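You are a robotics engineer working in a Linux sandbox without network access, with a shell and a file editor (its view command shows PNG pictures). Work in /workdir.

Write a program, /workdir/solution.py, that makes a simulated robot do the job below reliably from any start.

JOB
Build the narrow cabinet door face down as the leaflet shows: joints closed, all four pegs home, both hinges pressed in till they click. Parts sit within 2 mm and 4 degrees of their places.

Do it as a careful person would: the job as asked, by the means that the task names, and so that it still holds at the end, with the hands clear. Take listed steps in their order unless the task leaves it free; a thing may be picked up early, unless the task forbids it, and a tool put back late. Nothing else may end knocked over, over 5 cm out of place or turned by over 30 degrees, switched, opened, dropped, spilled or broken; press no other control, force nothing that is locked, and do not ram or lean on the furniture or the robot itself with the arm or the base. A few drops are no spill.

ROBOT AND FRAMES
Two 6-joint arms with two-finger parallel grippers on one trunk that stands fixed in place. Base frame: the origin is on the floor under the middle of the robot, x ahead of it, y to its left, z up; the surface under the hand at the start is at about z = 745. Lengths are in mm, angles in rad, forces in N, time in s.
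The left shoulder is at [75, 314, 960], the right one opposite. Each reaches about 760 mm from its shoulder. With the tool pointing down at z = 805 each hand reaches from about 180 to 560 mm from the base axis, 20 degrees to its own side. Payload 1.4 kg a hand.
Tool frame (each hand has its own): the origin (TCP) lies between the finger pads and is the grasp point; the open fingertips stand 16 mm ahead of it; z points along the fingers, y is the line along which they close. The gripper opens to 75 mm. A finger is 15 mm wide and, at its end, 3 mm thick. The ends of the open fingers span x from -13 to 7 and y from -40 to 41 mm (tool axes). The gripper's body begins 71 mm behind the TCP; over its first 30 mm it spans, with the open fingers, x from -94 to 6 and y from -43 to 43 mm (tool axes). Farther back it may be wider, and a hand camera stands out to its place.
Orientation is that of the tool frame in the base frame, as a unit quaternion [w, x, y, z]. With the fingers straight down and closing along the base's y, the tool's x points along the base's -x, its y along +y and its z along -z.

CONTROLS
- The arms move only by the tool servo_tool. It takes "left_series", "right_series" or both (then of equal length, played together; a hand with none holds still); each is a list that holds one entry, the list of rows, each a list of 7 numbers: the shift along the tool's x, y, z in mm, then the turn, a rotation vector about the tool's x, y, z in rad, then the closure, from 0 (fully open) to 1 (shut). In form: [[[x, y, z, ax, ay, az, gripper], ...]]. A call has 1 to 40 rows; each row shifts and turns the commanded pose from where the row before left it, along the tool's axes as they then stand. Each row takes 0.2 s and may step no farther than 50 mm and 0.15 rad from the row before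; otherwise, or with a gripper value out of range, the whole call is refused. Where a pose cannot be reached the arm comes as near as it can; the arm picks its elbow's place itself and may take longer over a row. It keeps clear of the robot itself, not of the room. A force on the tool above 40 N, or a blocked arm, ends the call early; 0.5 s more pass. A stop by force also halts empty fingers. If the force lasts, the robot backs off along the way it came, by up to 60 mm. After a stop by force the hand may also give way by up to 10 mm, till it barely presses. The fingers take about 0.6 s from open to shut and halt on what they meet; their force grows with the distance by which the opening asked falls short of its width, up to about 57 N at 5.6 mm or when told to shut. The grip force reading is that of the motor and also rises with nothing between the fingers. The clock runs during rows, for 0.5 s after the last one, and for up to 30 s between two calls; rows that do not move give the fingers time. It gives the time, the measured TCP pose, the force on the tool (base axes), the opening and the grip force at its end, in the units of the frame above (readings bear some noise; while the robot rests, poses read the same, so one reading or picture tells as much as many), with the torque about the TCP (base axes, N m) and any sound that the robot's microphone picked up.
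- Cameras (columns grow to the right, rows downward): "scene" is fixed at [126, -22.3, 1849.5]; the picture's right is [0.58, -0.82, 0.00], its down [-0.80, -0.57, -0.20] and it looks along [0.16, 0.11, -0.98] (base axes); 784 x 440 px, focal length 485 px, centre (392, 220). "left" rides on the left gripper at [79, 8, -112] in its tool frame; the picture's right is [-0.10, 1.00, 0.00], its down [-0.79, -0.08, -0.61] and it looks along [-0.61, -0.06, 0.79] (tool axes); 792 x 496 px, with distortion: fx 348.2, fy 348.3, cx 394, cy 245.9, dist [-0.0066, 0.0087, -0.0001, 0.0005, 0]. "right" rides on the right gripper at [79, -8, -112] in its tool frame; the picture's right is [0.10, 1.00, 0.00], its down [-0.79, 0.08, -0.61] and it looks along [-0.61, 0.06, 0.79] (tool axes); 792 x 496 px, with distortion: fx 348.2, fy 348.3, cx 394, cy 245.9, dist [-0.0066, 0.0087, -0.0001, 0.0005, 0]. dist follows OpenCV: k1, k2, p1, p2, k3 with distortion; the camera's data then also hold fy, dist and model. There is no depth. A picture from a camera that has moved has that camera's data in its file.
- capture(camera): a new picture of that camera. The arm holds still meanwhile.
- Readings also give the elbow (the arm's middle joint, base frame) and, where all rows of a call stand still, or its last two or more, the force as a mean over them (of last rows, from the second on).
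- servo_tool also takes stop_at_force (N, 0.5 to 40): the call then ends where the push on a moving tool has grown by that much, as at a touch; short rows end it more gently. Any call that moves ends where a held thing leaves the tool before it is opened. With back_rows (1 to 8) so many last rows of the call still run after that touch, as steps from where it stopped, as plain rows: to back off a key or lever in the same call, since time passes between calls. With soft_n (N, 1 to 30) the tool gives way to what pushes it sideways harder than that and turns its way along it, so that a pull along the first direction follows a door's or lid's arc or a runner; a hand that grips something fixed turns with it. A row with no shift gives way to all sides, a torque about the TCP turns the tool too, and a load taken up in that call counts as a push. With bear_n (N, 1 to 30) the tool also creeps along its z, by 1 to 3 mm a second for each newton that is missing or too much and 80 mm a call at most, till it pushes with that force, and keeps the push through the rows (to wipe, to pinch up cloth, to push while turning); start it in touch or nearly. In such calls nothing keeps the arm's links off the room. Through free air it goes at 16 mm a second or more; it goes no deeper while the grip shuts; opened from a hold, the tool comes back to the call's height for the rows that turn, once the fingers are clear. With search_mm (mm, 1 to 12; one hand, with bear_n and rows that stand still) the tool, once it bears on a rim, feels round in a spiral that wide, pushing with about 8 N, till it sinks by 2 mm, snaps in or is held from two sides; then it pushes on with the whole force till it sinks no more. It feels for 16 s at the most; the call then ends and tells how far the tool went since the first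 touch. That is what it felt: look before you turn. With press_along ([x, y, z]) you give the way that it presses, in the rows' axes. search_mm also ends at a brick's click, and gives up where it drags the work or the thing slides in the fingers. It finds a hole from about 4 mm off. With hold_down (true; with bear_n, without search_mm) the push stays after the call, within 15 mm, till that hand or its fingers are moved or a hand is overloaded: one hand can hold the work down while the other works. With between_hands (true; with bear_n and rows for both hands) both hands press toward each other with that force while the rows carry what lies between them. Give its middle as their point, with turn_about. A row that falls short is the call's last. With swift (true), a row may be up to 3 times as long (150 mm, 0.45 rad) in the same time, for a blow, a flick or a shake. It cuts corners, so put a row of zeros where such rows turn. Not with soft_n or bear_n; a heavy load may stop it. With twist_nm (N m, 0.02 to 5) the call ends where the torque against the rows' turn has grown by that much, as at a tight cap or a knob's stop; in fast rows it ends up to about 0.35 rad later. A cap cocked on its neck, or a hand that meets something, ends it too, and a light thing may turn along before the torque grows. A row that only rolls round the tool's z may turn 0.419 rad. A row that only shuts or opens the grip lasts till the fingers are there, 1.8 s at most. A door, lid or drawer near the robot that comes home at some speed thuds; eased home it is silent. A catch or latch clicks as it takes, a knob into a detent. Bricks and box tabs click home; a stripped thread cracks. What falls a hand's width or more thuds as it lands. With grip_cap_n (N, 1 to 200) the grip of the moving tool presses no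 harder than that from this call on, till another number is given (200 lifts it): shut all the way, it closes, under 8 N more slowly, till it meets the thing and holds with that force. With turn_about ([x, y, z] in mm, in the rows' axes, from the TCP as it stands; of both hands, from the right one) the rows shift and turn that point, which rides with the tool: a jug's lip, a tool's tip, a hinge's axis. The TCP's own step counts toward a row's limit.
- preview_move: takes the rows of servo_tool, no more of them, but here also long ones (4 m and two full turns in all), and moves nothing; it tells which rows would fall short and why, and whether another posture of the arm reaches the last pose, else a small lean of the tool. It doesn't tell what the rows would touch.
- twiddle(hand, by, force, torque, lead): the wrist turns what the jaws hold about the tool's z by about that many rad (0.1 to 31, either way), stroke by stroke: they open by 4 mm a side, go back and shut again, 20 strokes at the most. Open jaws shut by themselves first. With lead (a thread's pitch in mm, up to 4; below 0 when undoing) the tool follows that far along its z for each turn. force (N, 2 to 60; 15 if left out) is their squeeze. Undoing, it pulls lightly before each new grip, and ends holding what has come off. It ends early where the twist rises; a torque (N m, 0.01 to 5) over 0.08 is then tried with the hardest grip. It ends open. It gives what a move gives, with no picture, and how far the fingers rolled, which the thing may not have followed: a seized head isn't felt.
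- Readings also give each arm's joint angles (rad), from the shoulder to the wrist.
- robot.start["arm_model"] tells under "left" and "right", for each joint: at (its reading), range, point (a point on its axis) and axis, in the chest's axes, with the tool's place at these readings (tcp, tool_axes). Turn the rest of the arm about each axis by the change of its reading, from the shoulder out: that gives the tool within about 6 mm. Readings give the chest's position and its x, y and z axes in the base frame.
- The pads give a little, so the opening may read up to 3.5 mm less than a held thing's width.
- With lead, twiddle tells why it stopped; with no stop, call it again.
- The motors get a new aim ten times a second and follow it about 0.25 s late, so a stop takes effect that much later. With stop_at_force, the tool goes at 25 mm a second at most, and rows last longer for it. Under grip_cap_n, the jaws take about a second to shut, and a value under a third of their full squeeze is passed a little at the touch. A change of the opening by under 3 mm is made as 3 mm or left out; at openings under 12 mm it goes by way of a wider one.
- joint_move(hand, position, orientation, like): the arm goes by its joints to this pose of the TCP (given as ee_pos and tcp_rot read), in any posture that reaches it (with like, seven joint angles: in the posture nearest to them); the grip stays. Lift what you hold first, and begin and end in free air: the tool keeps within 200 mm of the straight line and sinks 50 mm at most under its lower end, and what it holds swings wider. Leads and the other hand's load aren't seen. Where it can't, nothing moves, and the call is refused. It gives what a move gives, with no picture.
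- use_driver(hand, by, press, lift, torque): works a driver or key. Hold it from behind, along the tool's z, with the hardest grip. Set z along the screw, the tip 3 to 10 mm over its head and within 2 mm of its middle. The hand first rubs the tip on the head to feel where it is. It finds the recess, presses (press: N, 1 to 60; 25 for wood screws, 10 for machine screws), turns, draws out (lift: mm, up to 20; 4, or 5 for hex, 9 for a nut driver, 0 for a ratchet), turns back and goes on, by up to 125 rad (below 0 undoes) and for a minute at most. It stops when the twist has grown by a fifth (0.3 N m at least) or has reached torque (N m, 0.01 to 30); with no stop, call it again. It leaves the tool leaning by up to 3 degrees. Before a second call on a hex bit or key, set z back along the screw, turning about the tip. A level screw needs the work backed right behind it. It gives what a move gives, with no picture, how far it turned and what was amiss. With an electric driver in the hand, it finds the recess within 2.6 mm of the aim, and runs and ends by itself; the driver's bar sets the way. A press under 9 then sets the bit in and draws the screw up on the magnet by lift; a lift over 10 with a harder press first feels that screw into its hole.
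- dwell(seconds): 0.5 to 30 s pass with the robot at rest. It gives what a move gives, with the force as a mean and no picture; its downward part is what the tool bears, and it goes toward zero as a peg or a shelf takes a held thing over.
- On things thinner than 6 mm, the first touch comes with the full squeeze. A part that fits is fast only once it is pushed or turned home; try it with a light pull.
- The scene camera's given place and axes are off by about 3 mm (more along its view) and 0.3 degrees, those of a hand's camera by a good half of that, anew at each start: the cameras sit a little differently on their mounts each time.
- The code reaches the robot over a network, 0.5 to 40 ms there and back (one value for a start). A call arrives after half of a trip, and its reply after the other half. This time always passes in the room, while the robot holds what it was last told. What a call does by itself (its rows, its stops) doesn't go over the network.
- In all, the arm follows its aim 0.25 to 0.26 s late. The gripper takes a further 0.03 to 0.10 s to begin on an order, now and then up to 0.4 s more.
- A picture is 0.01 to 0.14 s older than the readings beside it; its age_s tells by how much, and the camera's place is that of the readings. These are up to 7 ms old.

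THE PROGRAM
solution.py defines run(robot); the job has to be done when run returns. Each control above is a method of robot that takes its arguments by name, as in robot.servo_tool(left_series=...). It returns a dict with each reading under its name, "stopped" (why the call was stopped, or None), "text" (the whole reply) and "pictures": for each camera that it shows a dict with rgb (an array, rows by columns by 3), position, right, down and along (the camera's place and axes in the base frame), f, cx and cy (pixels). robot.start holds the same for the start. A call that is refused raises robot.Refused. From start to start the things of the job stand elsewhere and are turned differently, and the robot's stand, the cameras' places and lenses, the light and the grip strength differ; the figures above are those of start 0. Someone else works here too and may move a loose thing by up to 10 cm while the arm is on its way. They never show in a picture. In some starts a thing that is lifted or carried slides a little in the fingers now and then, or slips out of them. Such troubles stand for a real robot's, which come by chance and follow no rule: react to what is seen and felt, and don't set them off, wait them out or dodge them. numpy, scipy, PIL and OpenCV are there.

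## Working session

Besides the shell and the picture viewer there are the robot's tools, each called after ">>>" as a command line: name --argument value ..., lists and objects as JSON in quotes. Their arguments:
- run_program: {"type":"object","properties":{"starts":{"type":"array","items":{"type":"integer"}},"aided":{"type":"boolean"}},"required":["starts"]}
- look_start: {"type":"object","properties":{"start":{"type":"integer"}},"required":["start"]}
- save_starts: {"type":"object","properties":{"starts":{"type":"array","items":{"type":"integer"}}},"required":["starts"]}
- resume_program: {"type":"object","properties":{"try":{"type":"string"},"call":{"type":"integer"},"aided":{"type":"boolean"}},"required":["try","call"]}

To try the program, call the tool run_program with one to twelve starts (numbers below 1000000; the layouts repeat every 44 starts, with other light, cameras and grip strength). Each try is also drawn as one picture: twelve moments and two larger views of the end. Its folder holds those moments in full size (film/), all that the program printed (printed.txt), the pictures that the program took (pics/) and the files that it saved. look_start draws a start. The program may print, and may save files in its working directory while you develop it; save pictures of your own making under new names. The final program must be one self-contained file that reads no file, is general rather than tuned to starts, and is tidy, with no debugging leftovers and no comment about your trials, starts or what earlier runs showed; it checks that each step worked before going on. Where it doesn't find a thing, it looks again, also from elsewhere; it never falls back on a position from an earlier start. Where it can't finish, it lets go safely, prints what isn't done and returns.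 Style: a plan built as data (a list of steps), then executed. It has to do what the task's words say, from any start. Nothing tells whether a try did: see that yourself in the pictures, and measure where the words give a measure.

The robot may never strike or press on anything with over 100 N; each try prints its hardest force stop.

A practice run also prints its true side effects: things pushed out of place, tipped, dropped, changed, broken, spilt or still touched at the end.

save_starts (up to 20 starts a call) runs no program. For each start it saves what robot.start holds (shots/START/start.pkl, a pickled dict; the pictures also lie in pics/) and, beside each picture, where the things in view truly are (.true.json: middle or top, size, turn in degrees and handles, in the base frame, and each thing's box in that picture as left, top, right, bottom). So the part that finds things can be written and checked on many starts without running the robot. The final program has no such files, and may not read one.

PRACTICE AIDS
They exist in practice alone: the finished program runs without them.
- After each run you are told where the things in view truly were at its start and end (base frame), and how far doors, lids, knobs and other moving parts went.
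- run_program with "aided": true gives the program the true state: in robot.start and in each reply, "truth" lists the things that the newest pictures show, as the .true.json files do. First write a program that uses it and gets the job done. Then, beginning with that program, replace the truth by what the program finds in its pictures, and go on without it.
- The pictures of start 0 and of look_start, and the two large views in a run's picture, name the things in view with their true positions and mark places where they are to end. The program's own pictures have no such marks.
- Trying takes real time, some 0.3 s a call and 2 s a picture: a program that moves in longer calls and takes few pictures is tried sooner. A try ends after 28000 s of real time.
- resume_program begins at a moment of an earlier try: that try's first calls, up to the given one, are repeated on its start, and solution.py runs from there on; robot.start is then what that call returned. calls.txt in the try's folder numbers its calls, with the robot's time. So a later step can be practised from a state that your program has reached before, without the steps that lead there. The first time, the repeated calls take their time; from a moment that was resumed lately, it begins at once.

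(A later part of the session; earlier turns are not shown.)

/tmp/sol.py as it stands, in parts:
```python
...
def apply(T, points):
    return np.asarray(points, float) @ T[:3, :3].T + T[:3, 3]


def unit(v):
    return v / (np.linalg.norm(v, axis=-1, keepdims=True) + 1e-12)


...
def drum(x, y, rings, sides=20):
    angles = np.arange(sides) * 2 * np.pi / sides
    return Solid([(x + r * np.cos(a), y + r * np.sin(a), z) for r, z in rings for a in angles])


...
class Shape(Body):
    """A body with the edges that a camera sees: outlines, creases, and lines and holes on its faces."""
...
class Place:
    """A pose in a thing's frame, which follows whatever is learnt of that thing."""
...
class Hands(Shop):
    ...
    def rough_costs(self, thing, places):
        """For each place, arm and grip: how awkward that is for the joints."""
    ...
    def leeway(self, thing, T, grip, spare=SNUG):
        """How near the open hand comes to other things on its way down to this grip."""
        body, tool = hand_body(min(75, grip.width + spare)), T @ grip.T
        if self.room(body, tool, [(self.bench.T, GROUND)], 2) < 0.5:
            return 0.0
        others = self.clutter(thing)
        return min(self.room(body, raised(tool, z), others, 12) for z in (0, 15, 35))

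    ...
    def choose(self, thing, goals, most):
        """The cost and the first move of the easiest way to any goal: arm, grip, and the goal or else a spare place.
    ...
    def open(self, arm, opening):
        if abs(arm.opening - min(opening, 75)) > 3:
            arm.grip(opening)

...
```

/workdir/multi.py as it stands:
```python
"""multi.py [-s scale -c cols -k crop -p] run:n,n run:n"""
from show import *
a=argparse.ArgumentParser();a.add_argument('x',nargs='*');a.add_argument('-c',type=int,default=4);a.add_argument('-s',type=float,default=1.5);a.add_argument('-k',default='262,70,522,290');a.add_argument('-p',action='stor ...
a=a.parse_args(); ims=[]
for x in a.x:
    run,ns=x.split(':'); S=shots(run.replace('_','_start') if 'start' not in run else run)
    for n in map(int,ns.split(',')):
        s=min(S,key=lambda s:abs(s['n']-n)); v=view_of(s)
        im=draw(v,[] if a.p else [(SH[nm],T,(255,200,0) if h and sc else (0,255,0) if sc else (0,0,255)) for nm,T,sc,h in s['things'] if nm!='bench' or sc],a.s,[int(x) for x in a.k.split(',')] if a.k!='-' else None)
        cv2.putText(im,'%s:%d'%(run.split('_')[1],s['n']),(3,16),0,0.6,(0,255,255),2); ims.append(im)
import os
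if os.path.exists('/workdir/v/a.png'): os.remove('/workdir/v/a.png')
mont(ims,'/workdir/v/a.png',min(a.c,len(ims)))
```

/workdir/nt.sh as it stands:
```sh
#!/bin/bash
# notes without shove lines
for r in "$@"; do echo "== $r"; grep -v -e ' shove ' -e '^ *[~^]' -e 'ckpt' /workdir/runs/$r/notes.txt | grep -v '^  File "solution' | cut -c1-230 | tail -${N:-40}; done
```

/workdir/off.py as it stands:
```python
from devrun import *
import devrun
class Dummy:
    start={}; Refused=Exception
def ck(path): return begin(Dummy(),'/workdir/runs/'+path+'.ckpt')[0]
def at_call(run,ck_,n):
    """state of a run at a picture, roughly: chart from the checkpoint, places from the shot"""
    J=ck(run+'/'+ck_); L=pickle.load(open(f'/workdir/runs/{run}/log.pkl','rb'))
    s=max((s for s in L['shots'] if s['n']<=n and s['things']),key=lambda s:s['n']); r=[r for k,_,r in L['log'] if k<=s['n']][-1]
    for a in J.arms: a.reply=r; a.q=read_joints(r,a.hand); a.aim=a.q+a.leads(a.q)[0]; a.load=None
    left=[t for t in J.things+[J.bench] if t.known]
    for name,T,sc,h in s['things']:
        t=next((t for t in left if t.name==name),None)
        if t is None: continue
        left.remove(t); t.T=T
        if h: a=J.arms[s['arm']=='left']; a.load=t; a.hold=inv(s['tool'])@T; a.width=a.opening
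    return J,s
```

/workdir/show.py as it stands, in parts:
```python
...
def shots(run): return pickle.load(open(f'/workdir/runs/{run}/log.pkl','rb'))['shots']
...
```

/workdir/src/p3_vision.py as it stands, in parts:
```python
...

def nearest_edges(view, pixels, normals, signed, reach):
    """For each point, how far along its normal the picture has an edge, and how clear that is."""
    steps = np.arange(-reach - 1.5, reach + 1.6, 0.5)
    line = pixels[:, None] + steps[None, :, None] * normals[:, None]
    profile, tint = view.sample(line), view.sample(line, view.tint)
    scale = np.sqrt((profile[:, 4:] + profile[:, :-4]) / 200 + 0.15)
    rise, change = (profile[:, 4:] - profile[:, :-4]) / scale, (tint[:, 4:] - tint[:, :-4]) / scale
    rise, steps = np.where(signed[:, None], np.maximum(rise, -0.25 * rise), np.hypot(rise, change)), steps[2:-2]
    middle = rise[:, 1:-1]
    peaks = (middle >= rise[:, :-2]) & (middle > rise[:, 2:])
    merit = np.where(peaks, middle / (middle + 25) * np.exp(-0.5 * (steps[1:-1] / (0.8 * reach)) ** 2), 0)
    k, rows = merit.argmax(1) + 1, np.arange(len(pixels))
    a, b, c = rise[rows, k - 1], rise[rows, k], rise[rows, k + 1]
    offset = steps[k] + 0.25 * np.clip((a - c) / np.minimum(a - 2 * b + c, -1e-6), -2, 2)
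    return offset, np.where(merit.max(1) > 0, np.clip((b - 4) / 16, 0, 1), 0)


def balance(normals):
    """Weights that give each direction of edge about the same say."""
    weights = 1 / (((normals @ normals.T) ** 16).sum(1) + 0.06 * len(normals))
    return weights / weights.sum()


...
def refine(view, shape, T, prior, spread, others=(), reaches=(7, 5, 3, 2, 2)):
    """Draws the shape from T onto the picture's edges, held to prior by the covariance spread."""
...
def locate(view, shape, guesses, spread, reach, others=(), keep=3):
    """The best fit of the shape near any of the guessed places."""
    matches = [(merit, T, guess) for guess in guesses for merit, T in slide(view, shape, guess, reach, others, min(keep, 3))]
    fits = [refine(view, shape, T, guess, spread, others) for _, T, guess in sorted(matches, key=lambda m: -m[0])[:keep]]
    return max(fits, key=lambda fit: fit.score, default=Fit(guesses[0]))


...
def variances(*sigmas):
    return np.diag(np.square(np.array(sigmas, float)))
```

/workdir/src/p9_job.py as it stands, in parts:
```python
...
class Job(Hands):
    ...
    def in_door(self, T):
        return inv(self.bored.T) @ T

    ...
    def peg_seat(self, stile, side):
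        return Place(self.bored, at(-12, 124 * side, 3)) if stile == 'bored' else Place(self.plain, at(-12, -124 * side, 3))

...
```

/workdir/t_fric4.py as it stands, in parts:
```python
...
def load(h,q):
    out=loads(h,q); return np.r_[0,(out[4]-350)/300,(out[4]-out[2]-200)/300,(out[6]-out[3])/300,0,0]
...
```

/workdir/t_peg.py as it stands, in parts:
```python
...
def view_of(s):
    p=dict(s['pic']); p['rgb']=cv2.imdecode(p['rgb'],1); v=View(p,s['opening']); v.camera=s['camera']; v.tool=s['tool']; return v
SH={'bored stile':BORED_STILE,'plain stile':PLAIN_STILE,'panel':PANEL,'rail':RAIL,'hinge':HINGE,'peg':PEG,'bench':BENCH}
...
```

```bash
cd /workdir; N=75 ./nt.sh 032_start30 | cut -c1-190 | grep -v -e confirm -e TRUTH
```

```text
== 032_start30
[322] hold left [-3.14 -0.14 39.89] [-0.4  -0.3  58.67]
[333] over [ 0.04  0.15  0.05 -0.   -0.02  0.02] [-3.21 -0.14 39.91] [1.92 0.64 3.58]
[336] stooped [-1.89 -0.08  7.49  0.01  0.01  0.02] [-0.    0.18 -2.01]
[338] touch [-2.21 -0.02  7.51  0.01  0.01  0.02] [-3.21 -0.14 39.91]
[350] pressed 7 [ 0.8   0.64 -0.4   0.   -0.    0.  ] [-3.21 -0.14 39.91]
[353] left True [ 0.    0.01 -0.53 -0.   -0.    0.  ]
[353] PASSED far left peg
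[353] STEP far right peg 1 inf
[353] fetch peg left 1.22 True [-56.73 280.22  -0.06] 0.04 grip [-3.09  0.   40.  ] [ 0.17  0.   -0.98]
[364] took peg left True 6.60 [ 0.51  0.6   0.66  0.4  -0.   -0.03]
[366] hold left [ 1.98  0.55 38.67] [-0.73 -9.99 -1.26]
[393] over [ 1.65 -1.15 -0.25 -0.02  0.01 -0.02] [ 1.86  0.59 38.78] [1.83 0.4  3.47]
[396] stooped [ 1.69 -1.09 14.33 -0.01  0.02 -0.02] [ 2.4  -1.25 -3.23]
[403] touch [ 0.72  0.46  6.78 -0.   -0.    0.  ] [ 1.86  0.59 38.78]
[412] pressed 7 [ 0.69  0.27 -0.76 -0.   -0.    0.  ] [ 1.86  0.59 38.78]
[415] left True [-0.01 -0.01 -0.52  0.   -0.   -0.  ]
[415] PASSED far right peg
[415] STEP near right peg 1 inf
[415] fetch peg left 0.95 True [ -6.01 280.85  -0.06] 0.05 grip [-2.68 -1.55 40.  ] [ 0.15  0.09 -0.98]
[423] took peg left True 6.60 [-0.33  1.09  0.03  0.07  0.16 -0.06]
[425] hold left [ 3.31  1.47 39.88] [  2.05 -10.08  28.69]
[430] over [-0.08  0.22 -0.18  0.01  0.   -0.  ] [ 3.3   1.36 39.88] [0.81 0.4  0.6 ]
[432] stooped [-1.1   1.13 15.27  0.01  0.   -0.  ] [-0.49 -0.66 -5.94]
[443] touch [ 0.46 -0.7  14.01  0.07  0.07  0.  ] [ 4.33  1.52 41.31]
[468] over [-51.16  43.75 -22.53   0.31   0.34  -0.03] [-2.01  1.54 38.07] [2.47 0.44 4.82]
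[468] stooped [-51.43  43.77  -3.53   0.31   0.34  -0.03] [ 0.4  -0.75  0.27]
[468] SETBACK the left arm cannot reach that far
[478] STEP near right peg 2 inf
[478] fetch peg left 0.89 True [-170.54  -59.73   -0.06] 0.05 grip [-1.55 -0.41 40.02] [ 0.  0. -1.]
[481] SETBACK the peg is not where it was
[483] find peg True
[499] STEP plain stile 2 4.76
[499] push left 70 [ 0.26  0.   -0.97] [-15.33   0.    20.8 ]
[524] door pla [-100.1    1.2    0. ] 179.9; stile [5.6 5.3 0.1]
[524] PASSED plain stile
[524] STEP near right peg 3 inf
[524] fetch peg left 0.94 True [ -5.27 229.74  -0.09] 0.05 grip [-2.68  1.55 40.  ] [ 0.15 -0.09 -0.98]
[533] took peg left True 6.60 [ 0.55 -0.62  1.   -0.39  0.02  0.06]
[535] hold left [ 2.9   0.05 39.12] [ -2.3   -9.42 -31.38]
[561] over [-0.38 -0.36 -0.18  0.    0.01  0.01] [ 2.77  0.17 39.15] [0.58 0.34 0.61]
[562] stooped [-0.36 -0.38 11.12 -0.   -0.    0.02] [ 1.11 -0.27 -0.62]
[567] touch [-0.32 -0.54  5.59 -0.   -0.   -0.  ] [ 2.77  0.17 39.15]
[577] pressed 7 [-0.65  0.15 -0.74 -0.    0.    0.  ] [ 2.77  0.17 39.15]
[580] left True [ 0.02  0.02  0.4  -0.    0.   -0.  ]
[580] PASSED near right peg
[580] STEP near left peg 1 inf
[580] SETBACK no grip takes the peg to its place
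[582] STEP near left peg 2 inf
[582] SETBACK no grip takes the peg to its place
[584] STEP near left peg 3 inf
[584] SETBACK no grip takes the peg to its place
[586] STEP near left peg 4 inf
[586] SETBACK no grip takes the peg to its place
[588] STEP near left peg 5 inf
[588] SETBACK no grip takes the peg to its place
[590] STEP near left peg 6 inf
[590] SETBACK no grip takes the peg to its place
[592] STEP near left peg 7 inf
[592] SETBACK no grip takes the peg to its place
[594] STEP near left peg 8 inf
[594] SETBACK no grip takes the peg to its place
[598] END ['near left peg', 'left hinge', 'right hinge', 'panel centred'] time 942.90 cpu 134.38
```

```bash
cd /workdir; cat > t.py <<'EOF'
from off import *
import time
J=ck('032_start30/s7'); peg=[p for p in J.pegs if not p.seat][0]
for p in J.pegs: print(p.seat is not None,J.in_door(p.T)[:3,3])
seat=J.peg_seat('plain',1)
goals = [[Place(seat.base, seat.offset @ at(z=z, yaw=yaw * DEG)) for z in (20, 0)] for yaw in range(0, 360, 15)]
for (x,y) in ((-177,-67),(-150,200),(-50,-220)):
  for yaw in range(0,360,60):
    peg.T=J.bored.T@at(x,y,0,yaw*DEG)@peg.rests[1][0]
    c=J.rough_costs(peg,[peg.T])[0]; n=len(peg.grips)
    g=np.array([J.rough_costs(peg,[p.T for p in goal]).max(0) for goal in goals]).min(0)
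    t=time.time(); r=J.choose(peg,goals,3)
    print(x,y,yaw,np.isfinite(c).sum(),np.isfinite(c+g).sum(),[round(J.leeway(peg,peg.T,peg.grips[k%n]),1) for k in np.flatnonzero(np.isfinite(c))][:12],r[0],r[4],round(time.time()-t,1))
EOF
python3 t.py
```

```text
True [-12. 124.   3.]
True [ -12. -124.    3.]
True [ -87.64 -122.94    3.01]
False [-299.34  422.06    4.34]
-177 -67 0 0 0 [] inf False 0.1
-177 -67 60 14 3 [0.0, 0.0, 0.0, 0.0, 0.0, 0.0, 0.0, np.float64(-4.4), np.float64(7.0), np.float64(10.6), 0.0, 0.0] inf False 0.2
-177 -67 120 16 2 [0.0, 0.0, 0.0, 0.0, 0.0, 0.0, np.float64(-15.3), np.float64(-12.0), np.float64(-6.9), 0.0, 0.0, 0.0] inf False 0.1
-177 -67 180 27 3 [0.0, 0.0, 0.0, 0.0, 0.0, 0.0, 0.0, np.float64(-33.9), np.float64(-33.5), np.float64(-34.4), 0.0, 0.0] inf False 0.2
-177 -67 240 17 0 [0.0, 0.0, 0.0, 0.0, 0.0, 0.0, 0.0, np.float64(-23.2), np.float64(-19.6), np.float64(-12.8), 0.0, 0.0] inf False 0.1
-177 -67 300 14 0 [0.0, 0.0, 0.0, 0.0, np.float64(5.7), np.float64(8.1), np.float64(9.4), 0.0, 0.0, 0.0, 0.0, 0.0] inf False 0.3
-150 200 0 0 0 [] inf False 0.1
-150 200 60 0 0 [] inf False 0.1
-150 200 120 12 3 [0.0, 0.0, 0.0, 0.0, np.float64(-11.4), np.float64(-10.0), np.float64(-6.8), 0.0, 0.0, 0.0, 0.0, 0.0] inf False 0.2
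-150 200 180 13 0 [0.0, 0.0, 0.0, 0.0, 0.0, 0.0, np.float64(-33.3), 0.0, 0.0, 0.0, 0.0, 0.0] inf False 0.1
-150 200 240 17 3 [0.0, 0.0, 0.0, np.float64(10.0), 0.0, 0.0, 0.0, 0.0, 0.0, 0.0, 0.0, np.float64(10.0)] 11.341566652416832 True 0.2
-150 200 300 4 0 [0.0, 0.0, 0.0, 0.0] inf False 0.1
-50 -220 0 0 0 [] inf False 0.1
-50 -220 60 10 2 [0.0, 0.0, 0.0, 0.0, 0.0, 0.0, 0.0, np.float64(-4.4), np.float64(5.5), 12] inf False 0.1
-50 -220 120 22 3 [0.0, 0.0, 0.0, np.float64(11.0), 12, 0.0, 0.0, 0.0, 0.0, 0.0, 0.0, 0.0] inf False 0.2
-50 -220 180 31 3 [0.0, 0.0, 0.0, 0.0, 0.0, 0.0, 0.0, 12, 12, 12, 0.0, 0.0] 11.010434583946553 True 0.2
-50 -220 240 17 0 [0.0, 0.0, 0.0, 0.0, 0.0, 0.0, 0.0, 12, 12, 12, 0.0, 0.0] inf False 0.2
-50 -220 300 12 0 [0.0, 0.0, 12, 12, 12, 0.0, 0.0, 0.0, 0.0, 0.0, 0.0, 0.0] inf False 0.2
```

```bash
cd /workdir; for f in runs/02*/notes.txt runs/03*/notes.txt; do n=$(grep -c ' took ' $f); s=$(grep -B2 -e 'left the tool' -e 'not safe in the hand' $f | grep -v ' shove' | cut -c1-75 | tr '\n' '|' | cut -c1-420); echo "$f took=$n $s"; done | sed 's/runs.//; s/.notes.txt//'
```

```text
020_start0 took=0 
021_start0 took=0 
022_start0 took=0 
023_start1 took=0 
024_start0 took=0 [439] STEP left hinge|[458] SETBACK left hinge: the hinge is not safe in the hand|--|    ~~~~~~~~~~~~~~~^^^^^|  File "/workdir/src/p8_hands.py", line 145, in check_load|    raise Setback('the %s is not safe in the hand' % arm.load.name)|p1_geometry.Setback: the hinge is not safe in the hand|
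025_start0 took=3 
025_start3 took=4 
025_start30 took=4 
025_start41 took=5 [135] took hinge left True 17.50 [-0.53  0.93 -0.07  0.24 -0.04  0.97]|[137] hold left [43.13 -0.51 41.  ] [-37.21 -36.73 -80.25]|[138] SETBACK left hinge: the left arm was stopped: stopped in row 5 (left |--|[173] stooped [-2.86  1.34  3.66  0.01  0.01 -0.01] [ 0. -0. -0. -0.  0.  0|[175] SETBACK left hinge: the hinge is not safe in the hand|
025_start42 took=2 [94] stooped [-2.54 -0.36  5.1   0.    0.01  0.  ] [ 0. -0. -0. -0.  0. -0.|[96] SETBACK left hinge: the hinge is not safe in the hand|[98] SETBACK in recovery: the left arm was stopped: stopped in row 13 (left|[101] SETBACK in recovery: the hinge is not safe in the hand|[104] SETBACK in recovery: the hinge is not safe in the hand|
025_start9 took=3 
027_start3 took=0 
028_start0 took=13 
028_start13 took=13 
028_start17 took=8 
028_start30 took=5 
028_start41 took=7 
028_start9 took=6 
029_start13 took=0 
030_start0 took=3 
030_start17 took=5 
030_start22 took=13 
030_start30 took=3 
030_start38 took=3 
030_start9 took=3 
031_start22 took=0 
032_start0 took=14 
032_start17 took=5 
032_start30 took=8 
032_start38 took=11 [590] fetch peg left 5.77 False [-46.47 278.09  -0.04] 0.01 grip [-0.41  1.|[599] took peg left True 6.70 [ 0.68 -0.59  0.6   0.09  0.06 -0.11]|[602] SETBACK the left arm was stopped: stopped in row 11 (left hand): the |
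032_start41 took=15 
032_start9 took=13 [56] fetch rail left 0.67 True [-189.7  -145.15    0.19] 0.01 grip [-3.    |[66] took rail left True 51.20 [ 0.11  0.55 -0.4   0.16  0.04 -0.12]|[69] SETBACK the left arm was stopped: stopped in row 7 (left hand): the he|
```

```bash
cd /workdir; N=200 ./nt.sh 032_start38 | cut -c1-170 | grep -v -e ' confirm' -e TRUTH | awk -F'[][]' '$2>=330'
```

```text
[349] door pla [-119.7    1.2    1.5] -179.3; pan [-51.    1.8  -0. ] 180.0; rai [-50.2 123.8  -0.1] -0.2; rai [ -50.6 -124.1   -0.1] 179.6; stile [7.1 0.6 0. ]
[374] door pla [-121.6    2.6    1.7] -180.0; pan [-51.    1.9  -0. ] 180.0; rai [-50.1 123.9  -0.1] -0.1; rai [ -50.5 -124.    -0.1] 179.6; stile [ 6.4 -0.4  0. ]
[395] door pla [-120.2   -0.9    1. ] 179.7; pan [-51.    1.9  -0. ] 180.0; rai [-50.1 123.9  -0.1] -0.1; rai [ -50.5 -124.    -0.1] 179.6; stile [ 6.5 -0.5  0. ]
[414] door pla [-114.3    3.4    2.1] -179.8; pan [-50.9   2.   -0. ] 180.0; rai [-50.1 124.   -0.1] -0.1; rai [ -50.4 -123.9   -0.1] 179.6; stile [ 5.7 -1.2  0. ]
[417] door pla [-113.8    4.4   -0. ] -179.8; pan [-49.7   2.   -0. ] -179.9; rai [-49.6 124.   -0.1] -0.1; rai [ -49.7 -123.9   -0.1] 179.7; stile [ 5.8 -1.3  0. ]
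[417] push right 70 [ 0.57  0.   -0.82] [-14.89   0.    20.8 ]
[457] door pla [-100.     1.1   -0. ] 179.9; stile [ 5.8 -0.   0. ]
[457] PASSED plain stile
[457] STEP far left peg 1 inf
[457] fetch peg left 1.97 True [ -5.31 235.06  -0.03] 0.01 grip [-3.27  3.27 39.73] [ 0.24 -0.24 -0.94]
[468] took peg left True 6.50 [-0.16 -0.46  1.07 -0.32 -0.04 -0.33]
[470] hold left [ 8.36 -0.16 38.11] [ -7.69 -18.62 -44.68]
[497] over [-0.52  0.47 -0.32  0.01  0.    0.  ] [ 6.03 -0.13 41.1 ] [2.14 0.38 4.58]
[499] stooped [-2.36  1.37 12.77  0.01  0.02  0.  ] [ 0.69 -0.34 -1.46]
[514] touch [-0.62  0.98 14.55  0.    0.01  0.  ] [ 5.81 -0.16 41.61]
[523] over [ 0.79 -0.16  1.1  -0.    0.02  0.02] [ 5.42 -0.19 42.45] [2.06 0.35 4.38]
[524] stooped [-2.3   1.16 11.65  0.    0.04  0.02] [ 1.22 -0.48 -0.61]
[579] touch [ 2.62 -0.81  6.84  0.01  0.01 -0.01] [ 5.42 -0.19 42.45]
[587] pressed 7 [ 2.83 -0.95 -2.37  0.    0.   -0.  ] [ 5.42 -0.19 42.45]
[590] left True [ 0.01  0.02 -0.36 -0.    0.   -0.  ]
[590] PASSED far left peg
[590] STEP far right peg 1 inf
[590] fetch peg left 5.77 False [-46.47 278.09  -0.04] 0.01 grip [-0.41  1.55 40.02] [ 0.  0. -1.]
[599] took peg left True 6.70 [ 0.68 -0.59  0.6   0.09  0.06 -0.11]
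[602] SETBACK the left arm was stopped: stopped in row 11 (left hand): the held thing left the tool; the commanded pose is now the measured one
[606] find peg True
[608] unconfirmed peg True 76.40
[610] STEP far right peg 2 inf
[610] fetch peg left 5.78 False [-47.5  233.05  -0.05] 0.02 grip [ 0.    1.6  40.02] [ 0.  0. -1.]
[618] took peg left True 6.50 [ 0.1  -0.95  0.98 -0.03 -0.02 -0.33]
[627] fetch peg right 1.39 True [-211.07   61.73   -0.06] 0.02 grip [-2.19 -2.19 40.  ] [ 0.12  0.12 -0.98]
[634] SETBACK the peg is not where it was
[636] find peg True
[638] unconfirmed peg False 0.45
[642] STEP far right peg 3 inf
[642] fetch peg right 1.43 True [-210.99   61.13   -0.07] 0.02 grip [ 1.55 -2.68 40.  ] [-0.09  0.15 -0.98]
[652] took peg right True 6.50 [ 0.19  0.65 -0.67  0.01  0.12 -0.07]
[654] hold right [ 3.65 -0.3  40.69] [ 10.2   -5.48 119.35]
[676] over [-0.73 -0.17 -0.58 -0.   -0.01 -0.01] [ 3.67 -0.36 40.73] [0.51 0.32 0.61]
[679] stooped [-2.75 -0.01 14.4  -0.01  0.01 -0.01] [ 2.71  0.95 -3.51]
[689] touch [-4.55 -1.19 16.23 -0.    0.01  0.  ] [ 3.69 -0.34 40.73]
[714] over [ 1.22  1.47  0.87 -0.   -0.    0.01] [ 3.68 -0.36 40.73] [0.51 0.27 0.63]
[717] stooped [-5.6   0.22 14.03 -0.01  0.02  0.01] [-0.55 -0.18 -4.38]
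[724] touch [-0.95 -0.4   5.43  0.   -0.   -0.  ] [ 3.68 -0.36 40.73]
[737] pressed 7 [ 0.79 -0.06 -1.16 -0.   -0.01  0.  ] [ 3.68 -0.36 40.73]
[740] left True [-0.    0.02 -0.18 -0.   -0.    0.  ]
[740] PASSED far right peg
[740] STEP near right peg 1 inf
[740] fetch peg left 5.27 True [  2.69 277.01  -0.05] 0.03 grip [-5.4  -5.4  38.36] [ 0.45  0.45 -0.77]
[751] took peg left True 6.30 [-0.03 -0.45  0.84 -0.16  0.09 -0.17]
[753] hold left [17.93  0.42 35.4 ] [ 15.87 -37.96  42.84]
[776] over [-1.81  1.75  6.42  0.01  0.02  0.01] [17.81  0.28 35.35] [1.24 0.3  2.8 ]
[777] stooped [ 1.56  0.47 15.09 -0.    0.    0.01] [ 1.24 -2.19 -1.73]
[787] SETBACK the left arm cannot reach that far
[798] STEP near right peg 2 inf
[798] fetch peg right 0.81 True [-174.15 -116.29   -0.08] 0.03 grip [ 1.55 -0.41 40.02] [ 0.  0. -1.]
[803] SETBACK the peg is not where it was
[805] find peg True
[807] unconfirmed peg False 0.97
[811] STEP near right peg 3 inf
[811] fetch peg right 0.81 True [-174.29 -116.23   -0.08] 0.03 grip [-1.13 -1.13 40.02] [ 0.  0. -1.]
[822] took peg right True 6.50 [ 0.75 -0.66  0.12 -0.19 -0.45 -0.09]
[824] hold right [-1.82  0.17 40.47] [ -0.     0.5  -43.94]
[832] over [ 0.12 -0.21 -0.56 -0.01  0.    0.03] [-2.01  0.2  40.67] [1.94 0.51 3.56]
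[835] stooped [-0.95 -1.48 14.33 -0.   -0.    0.03] [ 2.2   0.44 -4.46]
[843] touch [-1.45 -0.09 15.19 -0.    0.    0.  ] [-2.01  0.2  40.67]
[847] over [-0.23  0.01  0.21  0.    0.01  0.  ] [-2.03  0.2  40.72] [1.94 0.5  3.56]
[850] stooped [ 0.08  0.59 15.2   0.01 -0.01  0.01] [ 2.27  0.1  -2.59]
[858] touch [ 0.11  0.28  9.61 -0.    0.   -0.  ] [-2.04  0.2  40.84]
[870] pressed 7 [ 0.15 -0.3  -1.12  0.    0.   -0.  ] [-2.04  0.2  40.84]
[873] left True [ 0.01  0.01 -0.58 -0.    0.    0.  ]
[873] PASSED near right peg
[873] STEP near left peg 1 inf
[873] SETBACK no grip takes the peg to its place
[875] STEP near left peg 2 inf
[875] SETBACK no grip takes the peg to its place
[877] STEP near left peg 3 inf
[877] SETBACK no grip takes the peg to its place
[879] STEP near left peg 4 inf
[879] SETBACK no grip takes the peg to its place
[881] STEP near left peg 5 inf
[881] SETBACK no grip takes the peg to its place
[883] STEP near left peg 6 inf
[883] SETBACK no grip takes the peg to its place
[885] STEP near left peg 7 inf
[885] SETBACK no grip takes the peg to its place
[887] STEP near left peg 8 inf
[887] SETBACK no grip takes the peg to its place
[891] END ['near left peg', 'left hinge', 'right hinge', 'panel centred'] time 1420.30 cpu 124.97
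```

```bash
cd /workdir; python3 show.py 032_start38 -l 600 650 | cut -c1-150; python3 show.py 032_start38 -l 795 822 | cut -c1-150; grep -h -o 'walnut peg[^;]*;' runs/032_start38/printed.txt | tail -4; python3 - <<'EOF'
import pickle
L=pickle.load(open('/workdir/runs/032_start38/log.pkl','rb'))
for s in L['shots']:
    if s['n'] in (606,608,626,634,803): print(s['n'],[(t['centre'],t['tilt'],t['yaw']) for t in s['truth'] if 'peg' in t['name']])
EOF
python3 multi.py 032_38:606,608,632,634,636,638,640,803 -s 1.3 -c 4 -k 245,90,545,340 -p
```

```text
601 l hin:0.51 hin:0.41 *peg:0.78 ben:0.79
608 l pla:0.58 hin:0.40 ben:0.84
610 l bor:0.82 pla:0.62 peg:0.83 ben:0.73
613 l hin:0.56 hin:0.51 peg:0.66 ben:0.80
615 l hin:0.45 peg:0.61 ben:0.76
618 l hin:0.44 ben:0.76
620 l hin:0.58 hin:0.43 *peg:0.81 ben:0.77
622 l bor:0.77 pla:0.88 *peg:0.89
627 l bor:0.71 pla:0.90 peg:0.78
632 r bor:0.82 pla:0.89 hin:0.60 peg:0.42 ben:0.94
634 r bor:0.91 pla:0.89 hin:0.55
638 r bor:0.90 pla:0.95 hin:0.61 hin:0.43 peg:0.53 ben:0.85
642 l bor:0.74 pla:0.72 peg:0.66 ben:0.80
647 r pla:0.97 hin:0.45 peg:0.35 ben:0.91
649 r pla:0.96 hin:0.44 peg:0.38
797 l bor:0.66 pla:0.76 peg:0.53
803 r bor:0.93 pla:0.97
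807 r bor:0.87 pla:0.95 peg:0.52 ben:0.92
811 l bor:0.69 pla:0.92 peg:0.51 ben:0.60
815 r bor:0.92 pla:0.99 peg:0.54
817 r bor:0.89 pla:0.99 peg:0.47
822 r bor:0.84 pla:0.98
608 [([365.0, 110.0, 758.0], 90, -52.0), ([509.0, 193.0, 772.0], 0, -90.0), ([559.0, 238.0, 772.0], 0, -90.0), ([547.0, 85.0, 775.0], 0, -55.0)]
634 [([365.0, 110.0, 758.0], 90, -52.0), ([350.0, 18.0, 772.0], 0, -90.0)]
803 [([553.0, -163.0, 775.0], 0, 151.0), ([390.0, -159.0, 772.0], 0, -179.0)]
```

View /workdir/v/a.png

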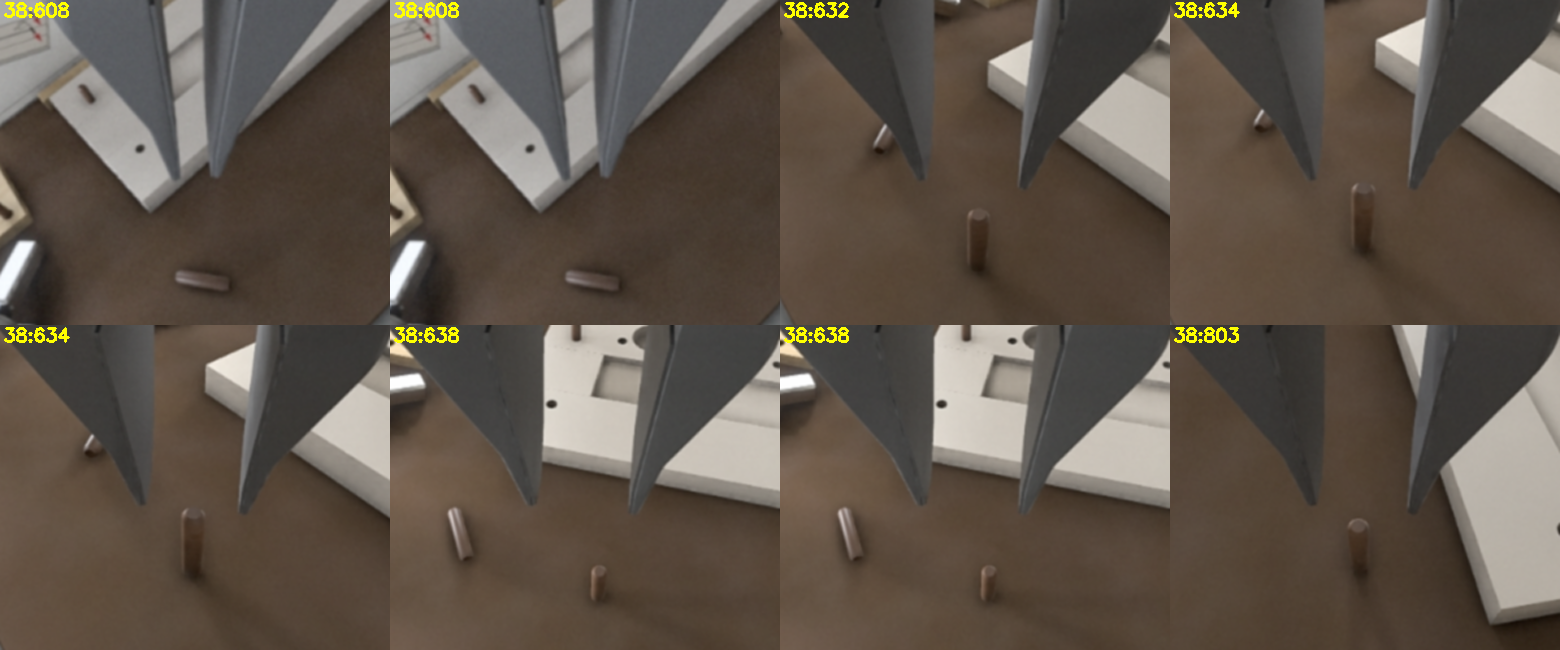

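```bash
cd /workdir; cat t_peg2.py; cat dev.py | head -40; cat ed.py
```

```text
from t_peg import *
M_=[peg(3.75,top=2.55),peg(3.75,1.2,2.3,0),peg(3.75,1.2,2,0),peg(3.75,1.4,2.6,0),peg(3.8,1.3,2,2.5),peg(3.75,1.2,2,2.2)]
R={}
for run,s,T,held,scr in cases('runs/03[02]_*'):
    v=view_of(s); R.setdefault(held,[]).append([refine(v,m,T,T,variances(.7,.7,.7,.02,.02,.001),scr,(3,2,2)).score for m in M_])
for k,r in R.items(): print(k,len(r),np.mean(r,0),np.percentile(r,10,axis=0))
import sys,pickle,os
sys.path.insert(0,'/workdir/src')
from p4_chart import *
from mont import mont
np.set_printoptions(precision=2,suppress=True,linewidth=190)
FR=np.array([.008,.028,.018,.016,.013,.015])
def load(run):
    L=pickle.load(open(f'/workdir/runs/{run}/log.pkl','rb')); out=[]
    for e in L:
        if 'pic' in e:
            h=e['h']; v=View(e['pic'],e['r'][h+'_opening']); v.e=e; v.arm=h; v.q=read_joints(e['r'],h)
            v.drive=np.clip((inverse(h,e['cmd'])-v.q)/FR,-1,1); v.camera=camera_pose(e['pic']); v.tool=forward(h,v.q); out.append(v)
    return out
def start_of(s): return pickle.load(open(f'/workdir/shots/{s%44}/start.pkl','rb'))
def truth_pose(t):
    if 'hinge' in t['name']:
        R=rz(np.radians(t['yaw']+90))@ry(-np.radians(t['tilt'])); return pose(R,np.array(t['centre'])-R@(-.3,0,36))
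    return at(t['centre'][0],t['centre'][1],754,np.radians(t['yaw']+90))
def draw(view,items,scale=1,crop=None,gamma=0.8,flip=True):
    im=(255*(np.clip(view.colour[:,:,::-1],0,255)/255.)**gamma).astype(np.uint8)
    x0=y0=0
    if crop is not None:
        x0,y0,x1,y1=[int(c) for c in crop]; im=cv2.copyMakeBorder(im,300,300,300,300,0)[y0+300:y1+300,x0+300:x1+300]
    im=cv2.resize(im,None,fx=scale,fy=scale,interpolation=cv2.INTER_CUBIC)
    for shape,T,col in items:
        idx,uv,n,sg,_=contour(view,shape,T)
        for u in (uv-(x0,y0)+0.5)*scale-0.5: cv2.circle(im,(int(u[0]*16),int(u[1]*16)),12,col,-1,cv2.LINE_AA,4)
    return im[::-1,::-1].copy() if flip else im
def sub(f,a,b,n=1):
    f='/workdir/'+f if not f.startswith('/') else f
    s=open(f).read(); assert a in s,(f,a[:60]); open(f,'w').write(s.replace(a,b,n))
def between(f,a,b,new):
    f='/workdir/'+f if not f.startswith('/') else f
    s=open(f).read(); i=s.index(a); j=s.index(b,i+1) if b else len(s); open(f,'w').write(s[:i]+new+s[j:])
```

```bash
cd /workdir; cat t_peg.py; cat > t_peg3.py <<'EOF'
from t_peg import *
import p3_vision as V, glob
from dev import truth_pose
orig=V.nearest_edges; src=open('src/p3_vision.py').read()
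i=src.index('def nearest_edges'); code=src[i:src.index('def balance')].replace('(b - 4) / 16','(b - LO) / SPAN'); exec(code,V.__dict__)
rng=np.random.default_rng(0)
shapes={'ring':Shape([drum(0,0,[(2.55,0),(3.75,2),(3.75,34),(2.55,36)],12)],[(0,0,36,2.55)],step=1.5,bright=False),'bare':Shape([drum(0,0,[(2.55,0),(3.75,2),(3.75,34),(2.55,36)],12)],step=1.5,bright=False)}
R={}
for run in ('032_start38','032_start9','032_start30','032_start0','030_start22'):
    S=shots(run)
    for s in S:
        B=[T for n,T,sc,h in s['things'] if n=='bench']
        if not B: continue
        v=None
        for k,(n,T,sc,h) in enumerate(s['things']):
            if n!='peg' or h or k not in s['wanted']: continue
            p=apply(inv(B[0]),T[:3,3]); kind='store' if p[1]>220 and p[0]>-60 else 'door' if p[0]>-100 and abs(p[1])<140 else 'board'
            v=v or view_of(s); scr=[(T2,SH[n2].solids) for n2,T2,_,_ in s['things'] if n2 not in('peg',)]
            for off in [(0,0,0)]+[np.r_[rng.uniform(12,40)*unit(rng.normal(size=2)),0] for _ in range(2)]:
                T0=at(*off)@T; row=[]
                for V.LO,V.SPAN in ((4,16),(3,9),(2,6)):
                    for sh in shapes.values():
                        sp=variances(3,3,.7,.02,.02,.001)
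                        f=refine(v,sh,locate(v,sh,[T0],sp,12,scr,3).T,T0,sp,scr,(3,2)); row.append(f.score if f.count>=25 else np.nan)
                if not np.isnan(row).any(): R.setdefault((kind,'neg' if np.any(off) else 'pos'),[]).append(row)
np.set_printoptions(precision=2)
for k,r in sorted(R.items()): print(k,len(r),'median',np.median(r,0),'tail',np.percentile(r,12 if k[1]=='pos' else 93,axis=0))
EOF
time python3 t_peg3.py
```

```text
import sys,pickle,glob
from off import *
def view_of(s):
    p=dict(s['pic']); p['rgb']=cv2.imdecode(p['rgb'],1); v=View(p,s['opening']); v.camera=s['camera']; v.tool=s['tool']; return v
SH={'bored stile':BORED_STILE,'plain stile':PLAIN_STILE,'panel':PANEL,'rail':RAIL,'hinge':HINGE,'peg':PEG,'bench':BENCH}
def peg(r,c=1.2,h=2,top=2.9): return Shape([drum(0,0,[(r-c,0),(r,h),(r,36-h),(r-c,36)],12)],[(0,0,36,top)] if top else [],step=1.5,bright=False)
def cases(pat):
    for run in sorted(glob.glob(pat)):
        for s in pickle.load(open(run+'/log.pkl','rb'))['shots']:
            for name,T,score,held in s['things']:
                if name=='peg' and score and score>0.5:
                    B=[t[1] for t in s['things'] if t[0]=='bench'][0]
                    scr=[(B,FITTINGS.solids)]+[(t[1],SH[t[0]].solids+(SH[t[0]].blots if held else [])) for t in s['things'] if 'stile' in t[0]]+[(B,BENCH.blots)]*held
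                    yield run,s,T,held,scr
if __name__=='__main__':
    M_=[peg(4),peg(3.8),peg(3.6),peg(3.4),peg(3.7,.8,1.2),peg(3.7,.5,.8),peg(3.7,top=0),peg(3.7,top=2.5)]
    R={}
    for run,s,T,held,scr in cases('runs/03[02]_*'):
        v=view_of(s); R.setdefault((run,held),[]).append([refine(v,m,T,T,variances(.7,.7,.7,.02,.02,.001),scr,(3,2,2)).score for m in M_])
    for k,r in R.items(): print(k,len(r),np.mean(r,0))Traceback (most recent call last):
  File "/workdir/t_peg3.py", line 10, in <module>
    S=shots(run)
      ^^^^^
NameError: name 'shots' is not defined

real	0m0.442s
user	0m0.576s
sys	0m0.048s
```

```bash
cd /workdir; sed -i 's/^import p3_vision as V, glob/import p3_vision as V, glob\nfrom show import shots/' t_peg3.py; time python3 t_peg3.py
```

```text
('board', 'neg') 45 median [0.   0.   0.02 0.03 0.05 0.06] tail [0.33 0.34 0.37 0.37 0.41 0.41]
('board', 'pos') 23 median [0.5  0.49 0.57 0.63 0.62 0.68] tail [0.26 0.3  0.38 0.39 0.39 0.48]
('door', 'neg') 60 median [0.1  0.06 0.12 0.09 0.15 0.12] tail [0.32 0.42 0.34 0.42 0.34 0.42]
('door', 'pos') 33 median [0.84 0.91 0.85 0.91 0.85 0.91] tail [0.45 0.55 0.45 0.55 0.49 0.58]
('store', 'neg') 96 median [0.05 0.04 0.07 0.07 0.12 0.12] tail [0.29 0.34 0.34 0.35 0.38 0.42]
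('store', 'pos') 40 median [0.75 0.85 0.79 0.88 0.81 0.89] tail [0.54 0.65 0.61 0.72 0.67 0.76]
real	1m33.280s
user	1m32.778s
sys	0m0.438s
```

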